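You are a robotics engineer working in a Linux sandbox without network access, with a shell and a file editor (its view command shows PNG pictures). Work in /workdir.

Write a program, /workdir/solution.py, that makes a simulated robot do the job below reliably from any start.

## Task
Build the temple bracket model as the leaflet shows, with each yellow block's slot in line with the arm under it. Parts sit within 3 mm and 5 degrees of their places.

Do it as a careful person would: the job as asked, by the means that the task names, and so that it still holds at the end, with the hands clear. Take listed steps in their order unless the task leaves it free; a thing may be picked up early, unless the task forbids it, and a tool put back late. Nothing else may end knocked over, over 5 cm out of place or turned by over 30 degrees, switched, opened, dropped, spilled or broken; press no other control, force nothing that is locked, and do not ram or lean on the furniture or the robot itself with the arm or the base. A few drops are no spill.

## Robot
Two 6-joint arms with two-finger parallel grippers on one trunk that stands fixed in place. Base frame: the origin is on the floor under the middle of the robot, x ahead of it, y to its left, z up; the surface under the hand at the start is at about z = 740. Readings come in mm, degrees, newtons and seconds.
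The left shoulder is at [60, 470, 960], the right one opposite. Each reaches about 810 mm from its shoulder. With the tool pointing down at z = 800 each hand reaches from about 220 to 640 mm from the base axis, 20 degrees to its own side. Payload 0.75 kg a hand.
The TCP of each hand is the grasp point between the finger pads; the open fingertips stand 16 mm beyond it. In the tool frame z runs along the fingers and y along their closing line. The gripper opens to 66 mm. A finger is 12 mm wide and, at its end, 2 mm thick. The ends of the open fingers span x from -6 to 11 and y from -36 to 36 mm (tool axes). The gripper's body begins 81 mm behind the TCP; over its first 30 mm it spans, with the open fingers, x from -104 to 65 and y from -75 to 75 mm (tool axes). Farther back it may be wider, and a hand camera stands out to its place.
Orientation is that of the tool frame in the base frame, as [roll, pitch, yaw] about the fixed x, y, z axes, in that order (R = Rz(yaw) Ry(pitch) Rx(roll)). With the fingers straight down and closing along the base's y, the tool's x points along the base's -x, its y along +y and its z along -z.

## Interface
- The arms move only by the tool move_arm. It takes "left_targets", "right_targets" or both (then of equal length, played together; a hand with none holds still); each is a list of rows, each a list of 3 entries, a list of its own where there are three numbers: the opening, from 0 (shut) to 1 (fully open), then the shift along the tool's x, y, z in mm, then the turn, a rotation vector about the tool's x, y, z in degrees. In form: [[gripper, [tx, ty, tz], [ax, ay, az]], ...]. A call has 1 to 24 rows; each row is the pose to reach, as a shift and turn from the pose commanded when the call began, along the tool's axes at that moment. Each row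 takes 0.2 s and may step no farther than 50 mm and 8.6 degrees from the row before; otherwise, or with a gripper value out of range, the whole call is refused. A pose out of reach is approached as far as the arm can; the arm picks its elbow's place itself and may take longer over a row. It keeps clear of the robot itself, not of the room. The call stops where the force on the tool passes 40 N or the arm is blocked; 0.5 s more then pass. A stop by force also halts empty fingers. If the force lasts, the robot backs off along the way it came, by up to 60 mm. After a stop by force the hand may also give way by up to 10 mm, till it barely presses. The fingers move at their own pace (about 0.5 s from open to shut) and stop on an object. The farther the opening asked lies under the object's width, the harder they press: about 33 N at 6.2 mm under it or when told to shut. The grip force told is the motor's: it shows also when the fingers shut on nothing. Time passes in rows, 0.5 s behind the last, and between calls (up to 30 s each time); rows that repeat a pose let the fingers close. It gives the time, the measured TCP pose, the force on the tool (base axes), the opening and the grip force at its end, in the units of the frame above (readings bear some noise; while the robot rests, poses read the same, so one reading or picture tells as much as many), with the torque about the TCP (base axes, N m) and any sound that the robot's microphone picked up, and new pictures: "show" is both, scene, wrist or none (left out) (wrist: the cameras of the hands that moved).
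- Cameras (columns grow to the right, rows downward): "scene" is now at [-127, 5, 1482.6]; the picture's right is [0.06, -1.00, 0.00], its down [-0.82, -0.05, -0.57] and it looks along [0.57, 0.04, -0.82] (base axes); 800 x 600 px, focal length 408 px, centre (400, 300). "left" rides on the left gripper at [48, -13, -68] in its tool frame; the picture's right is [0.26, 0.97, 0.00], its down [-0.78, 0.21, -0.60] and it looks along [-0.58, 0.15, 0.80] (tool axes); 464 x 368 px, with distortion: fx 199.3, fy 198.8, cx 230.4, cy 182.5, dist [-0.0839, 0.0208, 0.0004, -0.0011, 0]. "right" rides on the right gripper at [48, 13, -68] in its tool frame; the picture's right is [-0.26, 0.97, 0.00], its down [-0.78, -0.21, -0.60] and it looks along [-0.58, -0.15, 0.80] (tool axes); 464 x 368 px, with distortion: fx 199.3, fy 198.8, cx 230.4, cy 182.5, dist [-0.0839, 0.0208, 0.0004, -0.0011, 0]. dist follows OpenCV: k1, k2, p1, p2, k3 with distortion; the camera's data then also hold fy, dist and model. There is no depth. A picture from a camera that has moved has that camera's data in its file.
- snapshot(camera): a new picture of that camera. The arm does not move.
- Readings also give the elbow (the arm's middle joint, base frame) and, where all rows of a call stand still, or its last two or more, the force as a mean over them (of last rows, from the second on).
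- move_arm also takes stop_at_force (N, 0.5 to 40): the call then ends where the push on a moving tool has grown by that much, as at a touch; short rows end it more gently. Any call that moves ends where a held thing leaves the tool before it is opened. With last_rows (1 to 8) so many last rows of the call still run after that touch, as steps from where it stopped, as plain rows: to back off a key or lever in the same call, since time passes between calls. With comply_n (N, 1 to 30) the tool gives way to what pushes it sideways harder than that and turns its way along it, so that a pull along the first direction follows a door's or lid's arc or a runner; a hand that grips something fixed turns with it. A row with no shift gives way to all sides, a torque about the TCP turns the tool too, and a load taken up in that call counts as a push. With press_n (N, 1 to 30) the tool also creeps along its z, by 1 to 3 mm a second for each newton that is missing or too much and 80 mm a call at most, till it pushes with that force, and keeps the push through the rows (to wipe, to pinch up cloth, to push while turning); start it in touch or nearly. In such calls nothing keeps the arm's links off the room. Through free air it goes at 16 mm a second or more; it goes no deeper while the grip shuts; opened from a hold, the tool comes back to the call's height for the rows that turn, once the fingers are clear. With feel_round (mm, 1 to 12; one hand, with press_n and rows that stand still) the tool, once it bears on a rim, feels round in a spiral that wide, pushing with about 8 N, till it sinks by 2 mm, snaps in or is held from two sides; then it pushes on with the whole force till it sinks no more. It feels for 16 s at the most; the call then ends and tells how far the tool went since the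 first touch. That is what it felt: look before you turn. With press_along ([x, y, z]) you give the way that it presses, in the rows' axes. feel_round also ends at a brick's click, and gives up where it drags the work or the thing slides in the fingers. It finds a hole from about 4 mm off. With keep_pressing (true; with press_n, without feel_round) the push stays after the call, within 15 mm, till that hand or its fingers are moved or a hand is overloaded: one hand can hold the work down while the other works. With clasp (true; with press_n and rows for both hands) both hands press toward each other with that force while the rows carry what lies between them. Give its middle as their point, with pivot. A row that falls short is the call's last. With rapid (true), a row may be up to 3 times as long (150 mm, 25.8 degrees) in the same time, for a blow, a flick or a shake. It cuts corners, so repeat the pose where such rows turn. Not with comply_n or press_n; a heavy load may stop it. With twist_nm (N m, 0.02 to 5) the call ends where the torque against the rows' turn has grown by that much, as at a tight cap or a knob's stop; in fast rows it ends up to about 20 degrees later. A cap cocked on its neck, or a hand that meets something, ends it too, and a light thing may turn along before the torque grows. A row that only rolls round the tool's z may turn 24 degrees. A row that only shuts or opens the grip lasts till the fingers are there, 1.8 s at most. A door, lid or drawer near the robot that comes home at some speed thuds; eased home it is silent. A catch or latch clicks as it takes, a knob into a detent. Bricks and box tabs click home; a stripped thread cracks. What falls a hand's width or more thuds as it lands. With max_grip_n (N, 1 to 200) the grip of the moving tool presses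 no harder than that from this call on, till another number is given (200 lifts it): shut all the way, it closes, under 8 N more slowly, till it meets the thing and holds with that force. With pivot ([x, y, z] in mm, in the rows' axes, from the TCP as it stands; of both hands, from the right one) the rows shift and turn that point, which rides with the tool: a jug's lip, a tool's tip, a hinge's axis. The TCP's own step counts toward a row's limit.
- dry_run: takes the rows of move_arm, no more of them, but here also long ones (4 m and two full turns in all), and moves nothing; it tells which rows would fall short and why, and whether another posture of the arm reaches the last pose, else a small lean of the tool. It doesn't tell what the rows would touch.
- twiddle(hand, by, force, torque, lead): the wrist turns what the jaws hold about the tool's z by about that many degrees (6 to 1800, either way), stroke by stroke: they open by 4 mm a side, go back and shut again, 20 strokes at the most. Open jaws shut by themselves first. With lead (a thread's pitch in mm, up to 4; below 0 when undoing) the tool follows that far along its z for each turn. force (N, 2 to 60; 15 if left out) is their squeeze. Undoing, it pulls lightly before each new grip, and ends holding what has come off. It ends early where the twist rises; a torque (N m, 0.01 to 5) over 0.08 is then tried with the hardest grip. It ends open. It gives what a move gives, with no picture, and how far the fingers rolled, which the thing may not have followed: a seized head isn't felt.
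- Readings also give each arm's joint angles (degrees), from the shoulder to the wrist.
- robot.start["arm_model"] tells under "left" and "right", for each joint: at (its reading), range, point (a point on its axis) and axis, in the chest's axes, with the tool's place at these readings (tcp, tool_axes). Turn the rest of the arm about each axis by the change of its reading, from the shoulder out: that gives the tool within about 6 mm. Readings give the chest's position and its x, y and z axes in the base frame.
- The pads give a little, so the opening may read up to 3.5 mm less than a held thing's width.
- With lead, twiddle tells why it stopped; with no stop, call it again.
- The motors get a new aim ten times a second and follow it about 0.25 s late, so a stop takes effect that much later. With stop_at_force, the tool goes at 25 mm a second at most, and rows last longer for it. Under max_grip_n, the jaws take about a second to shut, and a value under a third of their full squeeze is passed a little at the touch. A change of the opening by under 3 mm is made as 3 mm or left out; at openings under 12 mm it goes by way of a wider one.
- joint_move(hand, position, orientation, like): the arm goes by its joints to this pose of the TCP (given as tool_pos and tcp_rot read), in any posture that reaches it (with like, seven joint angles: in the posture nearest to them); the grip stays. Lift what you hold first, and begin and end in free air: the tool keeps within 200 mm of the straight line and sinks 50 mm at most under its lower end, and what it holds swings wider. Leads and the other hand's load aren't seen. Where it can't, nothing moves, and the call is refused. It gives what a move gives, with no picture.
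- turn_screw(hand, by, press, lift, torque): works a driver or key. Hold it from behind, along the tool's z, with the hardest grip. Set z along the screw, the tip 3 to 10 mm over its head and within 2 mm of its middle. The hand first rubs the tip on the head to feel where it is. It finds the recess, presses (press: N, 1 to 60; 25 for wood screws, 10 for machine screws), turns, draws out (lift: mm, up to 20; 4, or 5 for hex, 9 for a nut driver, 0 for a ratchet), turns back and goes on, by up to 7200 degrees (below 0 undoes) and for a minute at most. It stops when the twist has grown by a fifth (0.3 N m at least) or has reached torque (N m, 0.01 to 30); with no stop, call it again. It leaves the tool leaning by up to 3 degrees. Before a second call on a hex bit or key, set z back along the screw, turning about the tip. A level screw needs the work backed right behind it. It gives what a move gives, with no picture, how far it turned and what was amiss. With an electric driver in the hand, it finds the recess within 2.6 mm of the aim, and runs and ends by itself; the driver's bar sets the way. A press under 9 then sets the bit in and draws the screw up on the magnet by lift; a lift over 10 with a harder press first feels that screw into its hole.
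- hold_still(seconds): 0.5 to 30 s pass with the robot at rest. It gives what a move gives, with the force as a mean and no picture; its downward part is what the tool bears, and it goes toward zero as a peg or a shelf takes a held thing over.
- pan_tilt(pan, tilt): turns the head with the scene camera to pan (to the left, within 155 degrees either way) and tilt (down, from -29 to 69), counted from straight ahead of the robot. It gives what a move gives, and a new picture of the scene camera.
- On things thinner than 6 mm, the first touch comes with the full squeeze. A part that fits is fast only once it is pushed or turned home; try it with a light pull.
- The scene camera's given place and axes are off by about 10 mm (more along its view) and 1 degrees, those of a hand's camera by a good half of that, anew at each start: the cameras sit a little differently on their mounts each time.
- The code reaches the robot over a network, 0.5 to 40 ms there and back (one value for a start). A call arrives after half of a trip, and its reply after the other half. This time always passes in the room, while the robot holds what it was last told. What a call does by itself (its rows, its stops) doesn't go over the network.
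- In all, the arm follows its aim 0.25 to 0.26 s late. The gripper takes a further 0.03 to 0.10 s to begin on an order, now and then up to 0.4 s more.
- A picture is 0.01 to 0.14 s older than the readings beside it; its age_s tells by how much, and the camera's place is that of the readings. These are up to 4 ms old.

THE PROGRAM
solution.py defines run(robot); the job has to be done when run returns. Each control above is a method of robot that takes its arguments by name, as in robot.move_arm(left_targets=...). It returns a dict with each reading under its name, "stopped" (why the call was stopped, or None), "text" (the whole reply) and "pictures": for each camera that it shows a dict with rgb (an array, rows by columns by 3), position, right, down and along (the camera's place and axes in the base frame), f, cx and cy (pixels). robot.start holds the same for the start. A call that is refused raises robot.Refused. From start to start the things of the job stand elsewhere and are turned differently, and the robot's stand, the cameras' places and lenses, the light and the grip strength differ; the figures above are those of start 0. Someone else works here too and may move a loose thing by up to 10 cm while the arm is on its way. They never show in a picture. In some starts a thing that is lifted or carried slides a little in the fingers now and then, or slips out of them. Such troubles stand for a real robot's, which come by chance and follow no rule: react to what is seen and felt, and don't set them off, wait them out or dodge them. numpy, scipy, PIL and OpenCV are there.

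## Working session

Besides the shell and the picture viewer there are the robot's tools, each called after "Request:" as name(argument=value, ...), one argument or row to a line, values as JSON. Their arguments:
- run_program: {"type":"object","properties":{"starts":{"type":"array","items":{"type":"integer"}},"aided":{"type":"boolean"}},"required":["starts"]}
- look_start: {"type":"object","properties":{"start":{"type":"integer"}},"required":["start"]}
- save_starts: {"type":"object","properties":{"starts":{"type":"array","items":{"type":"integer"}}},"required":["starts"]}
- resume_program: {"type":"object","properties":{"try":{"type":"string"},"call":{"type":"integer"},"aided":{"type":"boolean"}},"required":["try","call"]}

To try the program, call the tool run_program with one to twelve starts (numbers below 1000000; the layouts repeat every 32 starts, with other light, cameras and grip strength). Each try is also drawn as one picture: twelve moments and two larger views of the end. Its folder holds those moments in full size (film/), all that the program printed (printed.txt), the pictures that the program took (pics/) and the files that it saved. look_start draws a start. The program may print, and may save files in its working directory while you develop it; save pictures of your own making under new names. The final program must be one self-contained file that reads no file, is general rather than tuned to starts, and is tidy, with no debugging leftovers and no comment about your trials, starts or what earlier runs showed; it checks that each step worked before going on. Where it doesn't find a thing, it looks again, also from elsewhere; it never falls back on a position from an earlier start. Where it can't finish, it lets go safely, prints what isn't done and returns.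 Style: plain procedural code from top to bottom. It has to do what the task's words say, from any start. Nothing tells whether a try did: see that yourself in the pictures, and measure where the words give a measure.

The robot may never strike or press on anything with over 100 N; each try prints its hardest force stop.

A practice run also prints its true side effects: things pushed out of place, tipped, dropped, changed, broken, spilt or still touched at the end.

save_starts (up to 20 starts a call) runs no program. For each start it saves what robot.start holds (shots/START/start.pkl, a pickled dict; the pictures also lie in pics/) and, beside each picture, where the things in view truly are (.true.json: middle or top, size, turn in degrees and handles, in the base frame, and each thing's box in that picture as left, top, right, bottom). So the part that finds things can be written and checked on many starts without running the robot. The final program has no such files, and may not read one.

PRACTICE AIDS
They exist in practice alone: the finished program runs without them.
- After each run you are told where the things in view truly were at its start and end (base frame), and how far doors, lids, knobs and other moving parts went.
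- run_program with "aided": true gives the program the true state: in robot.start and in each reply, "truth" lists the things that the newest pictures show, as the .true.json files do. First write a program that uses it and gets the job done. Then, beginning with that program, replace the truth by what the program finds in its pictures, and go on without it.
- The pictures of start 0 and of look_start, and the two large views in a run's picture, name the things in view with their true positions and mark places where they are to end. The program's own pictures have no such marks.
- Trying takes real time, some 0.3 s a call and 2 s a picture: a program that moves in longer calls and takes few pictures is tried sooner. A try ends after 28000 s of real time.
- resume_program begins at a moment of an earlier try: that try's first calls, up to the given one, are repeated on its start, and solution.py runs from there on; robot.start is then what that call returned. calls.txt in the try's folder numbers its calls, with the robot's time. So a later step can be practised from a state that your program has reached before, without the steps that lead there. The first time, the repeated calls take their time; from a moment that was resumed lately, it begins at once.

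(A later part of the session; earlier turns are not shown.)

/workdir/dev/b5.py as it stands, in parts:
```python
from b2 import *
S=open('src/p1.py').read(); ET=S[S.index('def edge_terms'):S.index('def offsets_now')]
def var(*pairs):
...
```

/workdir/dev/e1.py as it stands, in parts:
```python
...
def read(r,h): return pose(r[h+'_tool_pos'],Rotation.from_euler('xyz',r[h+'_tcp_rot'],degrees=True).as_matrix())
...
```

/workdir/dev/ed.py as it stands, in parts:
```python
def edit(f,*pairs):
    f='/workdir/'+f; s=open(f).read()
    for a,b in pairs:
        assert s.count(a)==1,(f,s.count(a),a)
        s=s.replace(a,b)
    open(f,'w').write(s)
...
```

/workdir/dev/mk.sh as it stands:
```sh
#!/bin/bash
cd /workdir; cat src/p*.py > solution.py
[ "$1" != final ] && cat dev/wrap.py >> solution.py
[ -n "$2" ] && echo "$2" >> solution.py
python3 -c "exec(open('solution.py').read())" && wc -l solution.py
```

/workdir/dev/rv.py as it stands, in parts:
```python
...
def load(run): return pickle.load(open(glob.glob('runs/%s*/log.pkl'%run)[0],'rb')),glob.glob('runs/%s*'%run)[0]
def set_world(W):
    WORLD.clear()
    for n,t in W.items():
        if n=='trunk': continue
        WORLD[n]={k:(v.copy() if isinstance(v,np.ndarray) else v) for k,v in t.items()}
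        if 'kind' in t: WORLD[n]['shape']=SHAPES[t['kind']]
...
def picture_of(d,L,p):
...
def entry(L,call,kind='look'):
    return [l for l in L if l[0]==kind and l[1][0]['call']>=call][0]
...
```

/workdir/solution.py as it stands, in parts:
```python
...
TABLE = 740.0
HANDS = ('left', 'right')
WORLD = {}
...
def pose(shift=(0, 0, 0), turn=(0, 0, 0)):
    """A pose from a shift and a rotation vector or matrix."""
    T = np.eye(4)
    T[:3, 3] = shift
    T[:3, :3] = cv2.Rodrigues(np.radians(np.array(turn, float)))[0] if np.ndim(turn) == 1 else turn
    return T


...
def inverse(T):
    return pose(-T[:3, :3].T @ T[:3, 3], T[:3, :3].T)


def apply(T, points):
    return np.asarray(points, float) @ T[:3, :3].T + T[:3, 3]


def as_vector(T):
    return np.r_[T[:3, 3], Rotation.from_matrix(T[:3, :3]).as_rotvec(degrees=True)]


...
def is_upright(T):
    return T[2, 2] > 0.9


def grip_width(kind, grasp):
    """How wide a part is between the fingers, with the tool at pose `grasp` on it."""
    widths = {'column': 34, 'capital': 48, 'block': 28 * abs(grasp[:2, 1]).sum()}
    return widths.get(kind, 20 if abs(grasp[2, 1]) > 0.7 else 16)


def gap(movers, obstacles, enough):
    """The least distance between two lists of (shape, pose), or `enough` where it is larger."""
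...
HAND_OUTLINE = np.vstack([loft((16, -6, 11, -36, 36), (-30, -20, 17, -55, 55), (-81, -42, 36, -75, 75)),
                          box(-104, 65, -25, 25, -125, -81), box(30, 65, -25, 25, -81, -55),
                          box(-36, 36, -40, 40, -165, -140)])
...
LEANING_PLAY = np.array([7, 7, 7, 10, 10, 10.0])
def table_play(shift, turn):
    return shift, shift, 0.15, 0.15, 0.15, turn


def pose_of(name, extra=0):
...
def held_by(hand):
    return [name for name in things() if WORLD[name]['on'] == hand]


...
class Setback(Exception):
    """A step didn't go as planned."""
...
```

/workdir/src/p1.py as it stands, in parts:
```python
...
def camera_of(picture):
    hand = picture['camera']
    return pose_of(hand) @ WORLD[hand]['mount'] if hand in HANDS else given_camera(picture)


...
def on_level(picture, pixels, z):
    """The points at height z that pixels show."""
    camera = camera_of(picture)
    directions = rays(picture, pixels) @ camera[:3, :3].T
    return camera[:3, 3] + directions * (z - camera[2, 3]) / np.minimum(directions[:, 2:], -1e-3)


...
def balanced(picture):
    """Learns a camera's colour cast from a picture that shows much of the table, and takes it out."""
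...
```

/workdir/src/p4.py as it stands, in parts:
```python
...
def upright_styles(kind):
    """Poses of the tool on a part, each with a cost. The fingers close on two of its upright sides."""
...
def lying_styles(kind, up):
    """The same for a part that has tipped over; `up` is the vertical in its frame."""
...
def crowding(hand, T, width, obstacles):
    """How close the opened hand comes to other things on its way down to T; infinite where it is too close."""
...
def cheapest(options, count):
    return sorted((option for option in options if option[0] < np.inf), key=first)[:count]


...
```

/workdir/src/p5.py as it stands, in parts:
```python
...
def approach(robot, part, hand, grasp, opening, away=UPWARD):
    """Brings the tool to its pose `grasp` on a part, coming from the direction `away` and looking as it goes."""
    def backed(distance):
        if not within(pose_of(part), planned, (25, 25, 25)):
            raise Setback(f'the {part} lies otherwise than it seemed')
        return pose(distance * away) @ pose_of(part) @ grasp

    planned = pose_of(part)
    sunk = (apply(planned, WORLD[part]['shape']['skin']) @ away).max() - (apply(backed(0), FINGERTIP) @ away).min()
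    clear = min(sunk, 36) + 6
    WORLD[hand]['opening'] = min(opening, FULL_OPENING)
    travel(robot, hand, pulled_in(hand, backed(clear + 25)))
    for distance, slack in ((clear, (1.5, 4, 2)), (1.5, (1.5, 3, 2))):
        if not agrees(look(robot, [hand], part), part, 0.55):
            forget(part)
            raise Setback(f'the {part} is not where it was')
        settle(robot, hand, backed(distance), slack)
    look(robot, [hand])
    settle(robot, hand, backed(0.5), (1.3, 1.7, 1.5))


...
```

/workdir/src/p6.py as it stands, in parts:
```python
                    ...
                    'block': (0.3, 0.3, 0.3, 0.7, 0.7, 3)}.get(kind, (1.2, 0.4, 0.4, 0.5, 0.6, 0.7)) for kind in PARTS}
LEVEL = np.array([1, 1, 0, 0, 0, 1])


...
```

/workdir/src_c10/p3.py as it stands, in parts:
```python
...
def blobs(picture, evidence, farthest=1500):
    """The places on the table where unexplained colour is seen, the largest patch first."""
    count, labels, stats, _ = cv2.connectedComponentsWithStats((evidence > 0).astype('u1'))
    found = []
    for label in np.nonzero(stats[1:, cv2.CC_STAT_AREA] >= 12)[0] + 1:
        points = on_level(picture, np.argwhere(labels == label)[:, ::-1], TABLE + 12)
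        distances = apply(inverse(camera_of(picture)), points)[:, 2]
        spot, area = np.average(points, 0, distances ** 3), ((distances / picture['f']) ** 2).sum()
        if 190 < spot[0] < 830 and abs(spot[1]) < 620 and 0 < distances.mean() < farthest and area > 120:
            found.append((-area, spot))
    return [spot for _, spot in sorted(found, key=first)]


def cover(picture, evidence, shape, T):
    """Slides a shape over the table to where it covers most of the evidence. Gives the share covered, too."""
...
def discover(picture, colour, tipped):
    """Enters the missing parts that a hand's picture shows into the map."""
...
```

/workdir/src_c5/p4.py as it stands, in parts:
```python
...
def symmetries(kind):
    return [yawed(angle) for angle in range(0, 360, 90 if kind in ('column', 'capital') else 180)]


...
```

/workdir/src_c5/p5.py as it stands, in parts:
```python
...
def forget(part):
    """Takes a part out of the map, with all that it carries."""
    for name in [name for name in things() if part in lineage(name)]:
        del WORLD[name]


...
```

View /workdir/pics/a.png

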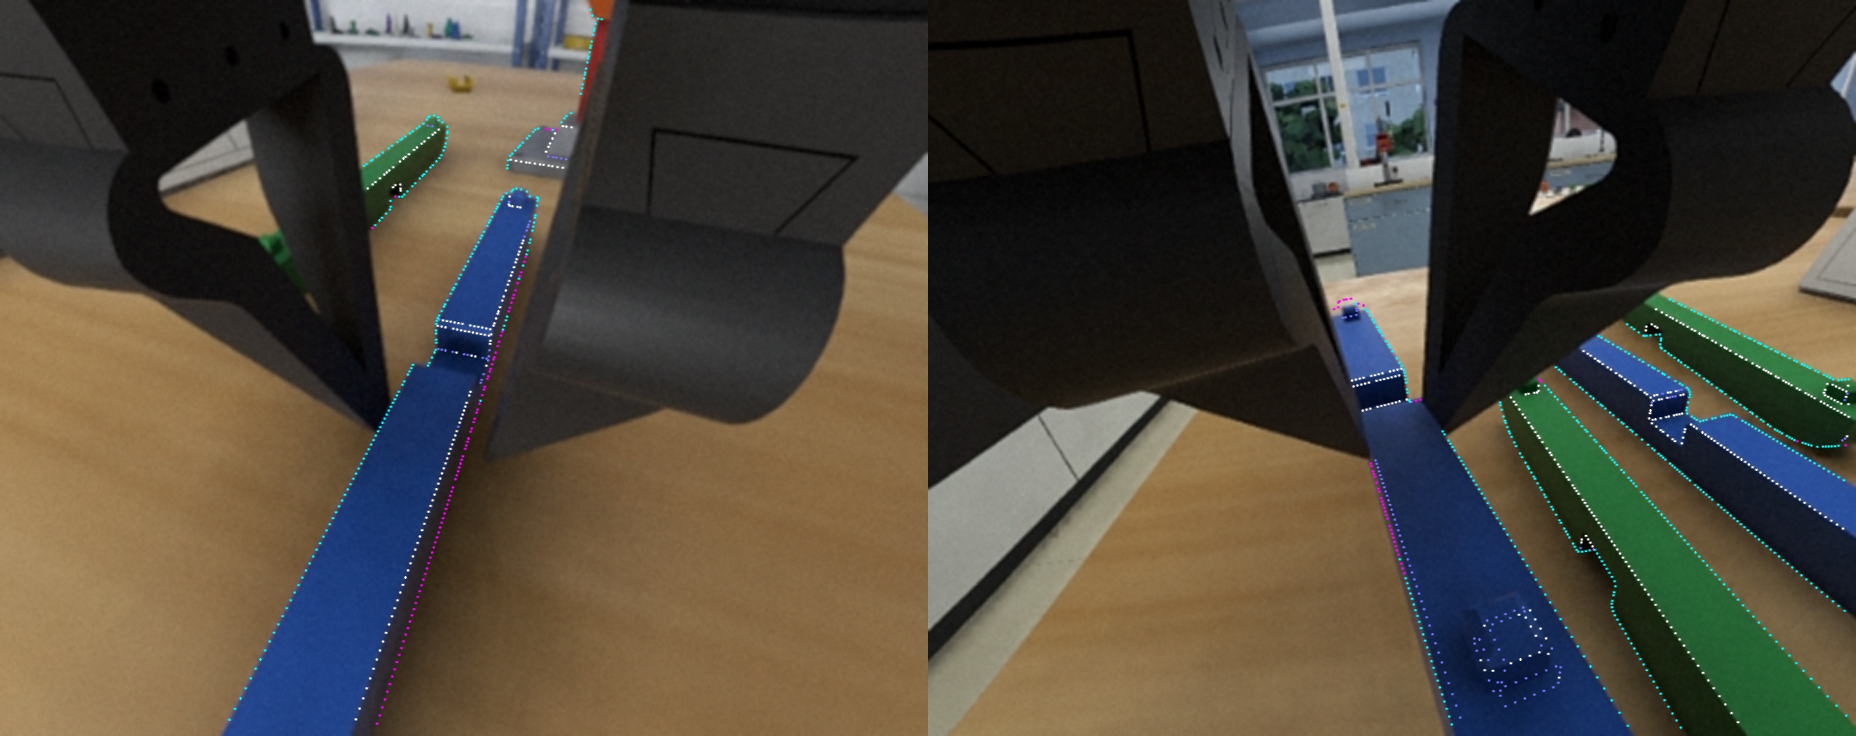

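```bash
cd /workdir && cat > e_tmp.py <<'E'
from dev.ed import *
edit('src/p5.py',("""            forget(part)
            raise Setback(f'the {part} is not where it was')""","""            if not WORLD[part].get('seated'):
                forget(part)
            raise Setback(f'the {part} is not where it was')"""))
E
python3 e_tmp.py; dev/mk.sh final; python3 -m pyflakes solution.py 2>&1 | head -3; python3 - <<'E'
import ast,re,collections
s=open('/workdir/solution.py').read(); t=ast.parse(s)
names=collections.Counter(re.findall(r'[A-Za-z_]\w*',s))
for n in t.body:
    if isinstance(n,ast.FunctionDef):
        if names[n.name]<2: print('unused',n.name)
        loads={x.id for x in ast.walk(n) if isinstance(x,ast.Name) and isinstance(x.ctx,ast.Load)}
        st={x.id for x in ast.walk(n) if isinstance(x,ast.Name) and isinstance(x.ctx,ast.Store)}|{a.arg for a in n.args.args}
        if st-loads-{'_'}: print(n.name,'unused',st-loads-{'_'})
    if isinstance(n,ast.Assign):
        for x in ast.walk(n.targets[0]):
            if isinstance(x,ast.Name) and names[x.id]<2: print('unused',x.id)
L=s.split('\n'); print(len(L), [(i+1,len(l)) for i,l in enumerate(L) if len(l)>120])
print([l.strip() for l in L if '#' in l]); print([l.strip() for l in L if 'print' in l or 'open(' in l or 'truth' in l])
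E
```

```text
1944 solution.py
python3.13: No module named pyflakes
blobs unused {'count'}
unused run
1945 [(431, 122), (668, 122), (715, 124), (838, 122), (962, 126), (1020, 121), (1064, 126), (1091, 126), (1110, 126), (1119, 124), (1324, 125), (1347, 126), (1353, 129), (1372, 126), (1421, 128), (1429, 125), (1455, 121), (1456, 121), (1474, 122), (1480, 126), (1519, 127), (1525, 125), (1686, 131), (1728, 128), (1729, 127), (1730, 122), (1894, 124)]
['# ---------------------------------------------------------------- poses', '# ---------------------------------------------------------------- shapes, each a union of convex pieces', "# An edge point's rank tells from how far it is used. From afar, the base's foot merges with its shadow.", "# ---------------------------------------------------------------- the arms' geometry", '# ---------------------------------------------------------------- the map', '# ---------------------------------------------------------------- pictures', 'GLARE = 0.15  # what an edge counts for when gloss hides its colour', "WOOD = np.array([1, 0.805, 0.535])  # the table's colour in white light", '# ---------------------------------------------------------------- fitting the map to pictures', '# ---------------------------------------------------------------- moving the hands', '# ---------------------------------------------------------------- finding things', '# ---------------------------------------------------------------- choosing grasps', 'TRIED, SHUNNED = [], []  # holds and spots on the table that have let the robot down', '# ---------------------------------------------------------------- carrying parts', '# ---------------------------------------------------------------- building']
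["footprints = [apply(T, shape['skin'])[:, :2] for shape, T in bodies_of(things()) if shape['colour']]", "WORLD['table'].setdefault('sides', ConvexHull(np.vstack(footprints)).equations)", 'print(setback)', "print(f'{setback}; looking again')", "print('not done: ' + ', '.join(step[0] for step in steps_left()) if steps_left() else 'the model is built')"]
```

```bash
cd /workdir && sed -i 's/count, labels, stats, _ = cv2.connected/_, labels, stats, _ = cv2.connected/' src/p3.py && dev/mk.sh final && cp solution.py /tmp/before.py && cat > e_tmp.py <<'E'
import glob,io,tokenize
def wrap(line):
    toks=[]
    try:
        for t in tokenize.generate_tokens(io.StringIO(line+'\n').readline): toks.append(t)
    except Exception: pass
    stack=[]; c=[]
    for i,t in enumerate(toks):
        if t.string in ('(','[','{'): stack.append(t.end[1])
        elif t.string in (')',']','}'):
            if stack: stack.pop()
        elif stack and t.string in ('for','if',','):
            cut=t.end[1] if t.string==',' else t.start[1]
            a,b=line[:cut].rstrip(),' '*stack[-1]+line[cut:].lstrip()
            if len(a)<=120 and len(b)<=120 and len(b.strip())>8: c.append((len(stack),t.string==',',abs(len(a)-len(b)),a+'\n'+b))
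    return min(c)[3] if c else line
for f in sorted(glob.glob('src/p*.py')):
    L=open(f).read().split('\n'); o=[]
    for l in L:
        if len(l)>120: l=wrap(l); print(l)
        o.append(l)
    open(f,'w').write('\n'.join(o))
E
python3 e_tmp.py; dev/mk.sh final; awk 'length>120{print FILENAME": "$0}' src/p*.py
```

```text
1944 solution.py
    points = apply(inverse(camera_of(picture)),
                   list(itertools.product(range(280, 680, 8), range(-400, 400, 8), [TABLE])))
    return ({name: dict(expected=n, share=found / max(n, 1), support=total)
             for name, (n, found, total) in tally.items()},
        leaning = max((fitted(home, shift, np.diag(LEANING_PLAY ** 2), (14, 9, 6, 4, 3, 2))
                       for shift in (offset, slipped)),
        take_readings(robot.joint_move(hand=hand, position=state['command'][:3, 3].tolist(),
                                       orientation=angles.tolist()))
    outline = np.vstack([HAND_OUTLINE] + [apply(WORLD[name]['home'], WORLD[name]['shape']['skin'])
                                          for name in held_by(hand)])
    same, others = (np.array([shape['colour'] == c for shape, _ in bodies] + [False], 'u1')[who]
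                    for c in (colour, None))
            poses.append(cover(picture, evidence, shape,
                               pose(on_level(picture, pixel, middle[2])[0] - middle) @ T) + (kind,))
    rounds = [(table_play(8, 15), table_play(3, 5), 0.85
               if tipped else 0.72)] + [(LEANING_PLAY, LEANING_PLAY, 0.78)] * tipped
        poses = [entry for kind in missing_kinds(colour)
                 for entry in likely_poses(picture, evidence, kind, spots[0], tipped)]
            poses = [entry for spot in blobs(scene, evidence)
                     for entry in likely_poses(scene, evidence, kind, spot, False)]
        if fingers < 1 or rest < 6 or min(apply(U, shape['pieces'][0])[:, 2].min()
                                          for shape, U in bodies[:2]) < TABLE + 2.5:
    styles, turns = (upright_styles(kind), symmetries(kind)) if is_upright(T) else (lying_styles(kind, T[2, :3]),
                                                                                    [np.eye(4)])
                best = min(best, (total + crowding(hand, T @ grasp, grip_width(kind, grasp), obstacles), hand, grasp),
                           key=first)
                  for heading, side, (slant, along), tilt in itertools.product((0, 90), (1, -1), sites,
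                                                                               (30, 38, 45, 49, 52))]
        down, up = (cheapest([(cost + reach_cost(hand, T @ held), hand, grasp, held)
                              for cost, hand, grasp, held in choices], 1)
        cost += crowding(hand, T @ relabelled, width, obstacles) + crowding(taker, T @ taken, width,
                                                                            obstacles + list(later))
        taking = [body for back in (0, 65)
                  for body in hand_bodies(taker, T @ taken @ pose((0, 0, -back)), FULL_OPENING)]
        if gap(giving + taking + [(WORLD[part]['shape'], T)], obstacles, 40) >= 40 and gap(giving[4:],
                                                                                           taking, 40) >= 40:
             for (giving, giver, given), (taking, taker, grasp, then) in itertools.product(picks,
                                                                                           takes) if giver != taker
            plans += cheapest([(cost + strained,
                                [(pick, giver, given, given), (hand_over, T, taken, relabelled)] + then)], 1)
            plans = cheapest([(taken[0] + left[0], [(pick, *taken[1:], left[2])])
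                              for taken, left in zip(at_part, at_seat)], 1)
            plans = [(cost, [(pick, hand, grasp, grasp), (put_away,)])
                     for cost, hand, grasp in picks if can_set_down(grasp)]
            places = cheapest([(cost + crowding(hand, T @ grasp, grip_width(kind, grasp), obstacles), T)
                               for cost, T in places], 1)
            joint = (f'the {below} {colour}', pose((0, 0, 30))) if below else ('the capital',
                                                                               pose((0, 0, 17), (0, 0, heading)))
            steps.append((f'the {size} {colour}', f'{size} {colour}', *joint, 10
                          if colour == 'green' else 8 if below else 12))
        for end, colour, side in (('far', 'green', 1), ('right', 'blue', -1),
                                  ('left', 'blue', 1), ('near', 'green', -1)):
            nudge(robot, hand, pose_of('base') @ move @ inverse(pose_of('base')) @ pose_of(hand),
                  (0.5, 1, 0.3), free=False)
1971 solution.py
```

```bash
cd /workdir && cat > e_tmp.py <<'E'
from dev.ed import *
edit('src/p1.py',("""    points = apply(inverse(camera_of(picture)),
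                   list(itertools.product(range(280, 680, 8), range(-400, 400, 8), [TABLE])))
""","""    grid = list(itertools.product(range(280, 680, 8), range(-400, 400, 8), [TABLE]))
    points = apply(inverse(camera_of(picture)), grid)
"""),
("""                       for shift in (offset, slipped)),
                      key=first)""","""                       for shift in (offset, slipped)), key=first)"""))
edit('src/p2.py',("""    outline = np.vstack([HAND_OUTLINE] + [apply(WORLD[name]['home'], WORLD[name]['shape']['skin'])
                                          for name in held_by(hand)])
""","""    load = [apply(WORLD[name]['home'], WORLD[name]['shape']['skin']) for name in held_by(hand)]
    outline = np.vstack([HAND_OUTLINE] + load)
"""))
edit('src/p3.py',("""            poses.append(cover(picture, evidence, shape,
                               pose(on_level(picture, pixel, middle[2])[0] - middle) @ T) + (kind,))
""","""            T = pose(on_level(picture, pixel, middle[2])[0] - middle) @ T
            poses.append(cover(picture, evidence, shape, T) + (kind,))
"""),
("""    rounds = [(table_play(8, 15), table_play(3, 5), 0.85
               if tipped else 0.72)] + [(LEANING_PLAY, LEANING_PLAY, 0.78)] * tipped
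""","""    rounds = [(table_play(8, 15), table_play(3, 5), 0.85 if tipped else 0.72)]
    rounds += [(LEANING_PLAY, LEANING_PLAY, 0.78)] * tipped
"""))
edit('src/p4.py',("""        if fingers < 1 or rest < 6 or min(apply(U, shape['pieces'][0])[:, 2].min()
                                          for shape, U in bodies[:2]) < TABLE + 2.5:
""","""        lowest = min(apply(U, shape['pieces'][0])[:, 2].min() for shape, U in bodies[:2])
        if fingers < 1 or rest < 6 or lowest < TABLE + 2.5:
"""),
("""    styles, turns = (upright_styles(kind), symmetries(kind)) if is_upright(T) else (lying_styles(kind, T[2, :3]),
                                                                                    [np.eye(4)])
""","""    styles = upright_styles(kind) if is_upright(T) else lying_styles(kind, T[2, :3])
    turns = symmetries(kind) if is_upright(T) else [np.eye(4)]
"""),
("""                best = min(best, (total + crowding(hand, T @ grasp, grip_width(kind, grasp), obstacles), hand, grasp),
                           key=first)
""","""                total += crowding(hand, T @ grasp, grip_width(kind, grasp), obstacles)
                best = min(best, (total, hand, grasp), key=first)
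"""),
("""        cost += crowding(hand, T @ relabelled, width, obstacles) + crowding(taker, T @ taken, width,
                                                                            obstacles + list(later))
""","""        cost += crowding(hand, T @ relabelled, width, obstacles)
        cost += crowding(taker, T @ taken, width, obstacles + list(later))
"""),
("""        if gap(giving + taking + [(WORLD[part]['shape'], T)], obstacles, 40) >= 40 and gap(giving[4:],
                                                                                           taking, 40) >= 40:
""","""        if min(gap(giving + taking + [(WORLD[part]['shape'], T)], obstacles, 40), gap(giving[4:], taking, 40)) >= 40:
"""),
("""in itertools.product(picks,
                                                                                           takes) if giver != taker
             for turn in symmetries(kind) if given""","""in itertools.product(picks, takes)
             for turn in symmetries(kind) if giver != taker and given"""),
("""            plans += cheapest([(cost + strained,
                                [(pick, giver, given, given), (hand_over, T, taken, relabelled)] + then)], 1)
""","""            moves = [(pick, giver, given, given), (hand_over, T, taken, relabelled)] + then
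            plans += cheapest([(cost + strained, moves)], 1)
"""))
edit('src/p6.py',("""            joint = (f'the {below} {colour}', pose((0, 0, 30))) if below else ('the capital',
                                                                               pose((0, 0, 17), (0, 0, heading)))
            steps.append((f'the {size} {colour}', f'{size} {colour}', *joint, 10
                          if colour == 'green' else 8 if below else 12))
        for end, colour, side in (('far', 'green', 1), ('right', 'blue', -1),
                                  ('left', 'blue', 1), ('near', 'green', -1)):
""","""            carrier = f'the {below} {colour}' if below else 'the capital'
            home = pose((0, 0, 30)) if below else pose((0, 0, 17), (0, 0, heading))
            depth = 10 if colour == 'green' else 8 if below else 12
            steps.append((f'the {size} {colour}', f'{size} {colour}', carrier, home, depth))
        for end, colour, side in ARM_ENDS:
"""),
("""LEVEL = np.array([1, 1, 0, 0, 0, 1])
""","""ARM_ENDS = (('far', 'green', 1), ('right', 'blue', -1), ('left', 'blue', 1), ('near', 'green', -1))
LEVEL = np.array([1, 1, 0, 0, 0, 1])
"""))
E
python3 e_tmp.py; dev/mk.sh; python3 - <<'E'
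import numpy as np
a={};b={}
exec(open('/tmp/before.py').read(),a); exec(open('/workdir/solution.py').read(),b)
print(all(x[:3]==y[:3] and x[4]==y[4] and np.allclose(x[3],y[3]) for x,y in zip(a['leaflet_steps'](),b['leaflet_steps'](),strict=True)))
E
python3 dev/n4.py 132:980 130:599; python3 dev/x12.py 035_start143 112 2>&1 | head -3 | cut -c1-200; cat > dev/n12.py <<'E'
from rv import *
L,d=load('035_start143'); 
for hand in HANDS:
    k=[k for k in L if k[0]=='look' and k[1][0]['camera']==hand][0]; set_world(k[2]); balanced(picture_of(d,L,k[1][0]))
l=entry(L,112,'discover'); p=picture_of(d,L,l[1][0]); set_world(l[2]); discover(p,*l[4]); print(as_vector(pose_of('column 1')))
E
python3 dev/n12.py; awk 'length>120{print FILENAME": "$0}' src/p*.py; dev/mk.sh final; rm -rf runs/030_*/pics runs/03[1-4]_*/pics; cp solution.py final_v1.py.bak; tail -22 solution.py
```

```text
2047 solution.py
True
132 980 block 10 ['pick'] right elbow pick 77 seat 34 best seat [('right', np.float64(0.28), 42)]
130 599 middle green 1 ['pick', 'set_down'] left elbow pick 79 seat -0 best seat [('right', np.float64(1.64), 67)]
pick left [373.68 343.42 753.16] [[  0.13   0.23  -0.97]
 [398.3  386.76 764.37]] [ -25.55   35.12  111.94   26.87   34.21 -106.98] [-0.15 13.33 49.32] 3.552589178085327
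Traceback (most recent call last):
[373.86 343.32 753.01 -91.85 -55.64 -90.38]
1968 solution.py
        except (Setback, robot.Refused) as setback:
            print(setback)
    for hand in HANDS:
        robot.move_arm(**{hand + '_targets': [[0.9, [0, 0, 0], [0, 0, 0]]] * 3})


def run(robot):
    for record in (WORLD, GAINS, TRIED, SHUNNED):
        record.clear()
    for hand in HANDS:
        enter_hand(hand, robot.start)
    add_thing('table', None, pose((0, 0, TABLE)), np.zeros(6), 'table')
    rounds = []
    while rounds.count(len(steps_left())) < 12:
        rounds.append(len(steps_left()))
        try:
            if work(robot):
                break
        except (Setback, robot.Refused) as setback:
            print(f'{setback}; looking again')
    let_go(robot)
    print('not done: ' + ', '.join(step[0] for step in steps_left()) if steps_left() else 'the model is built')
```

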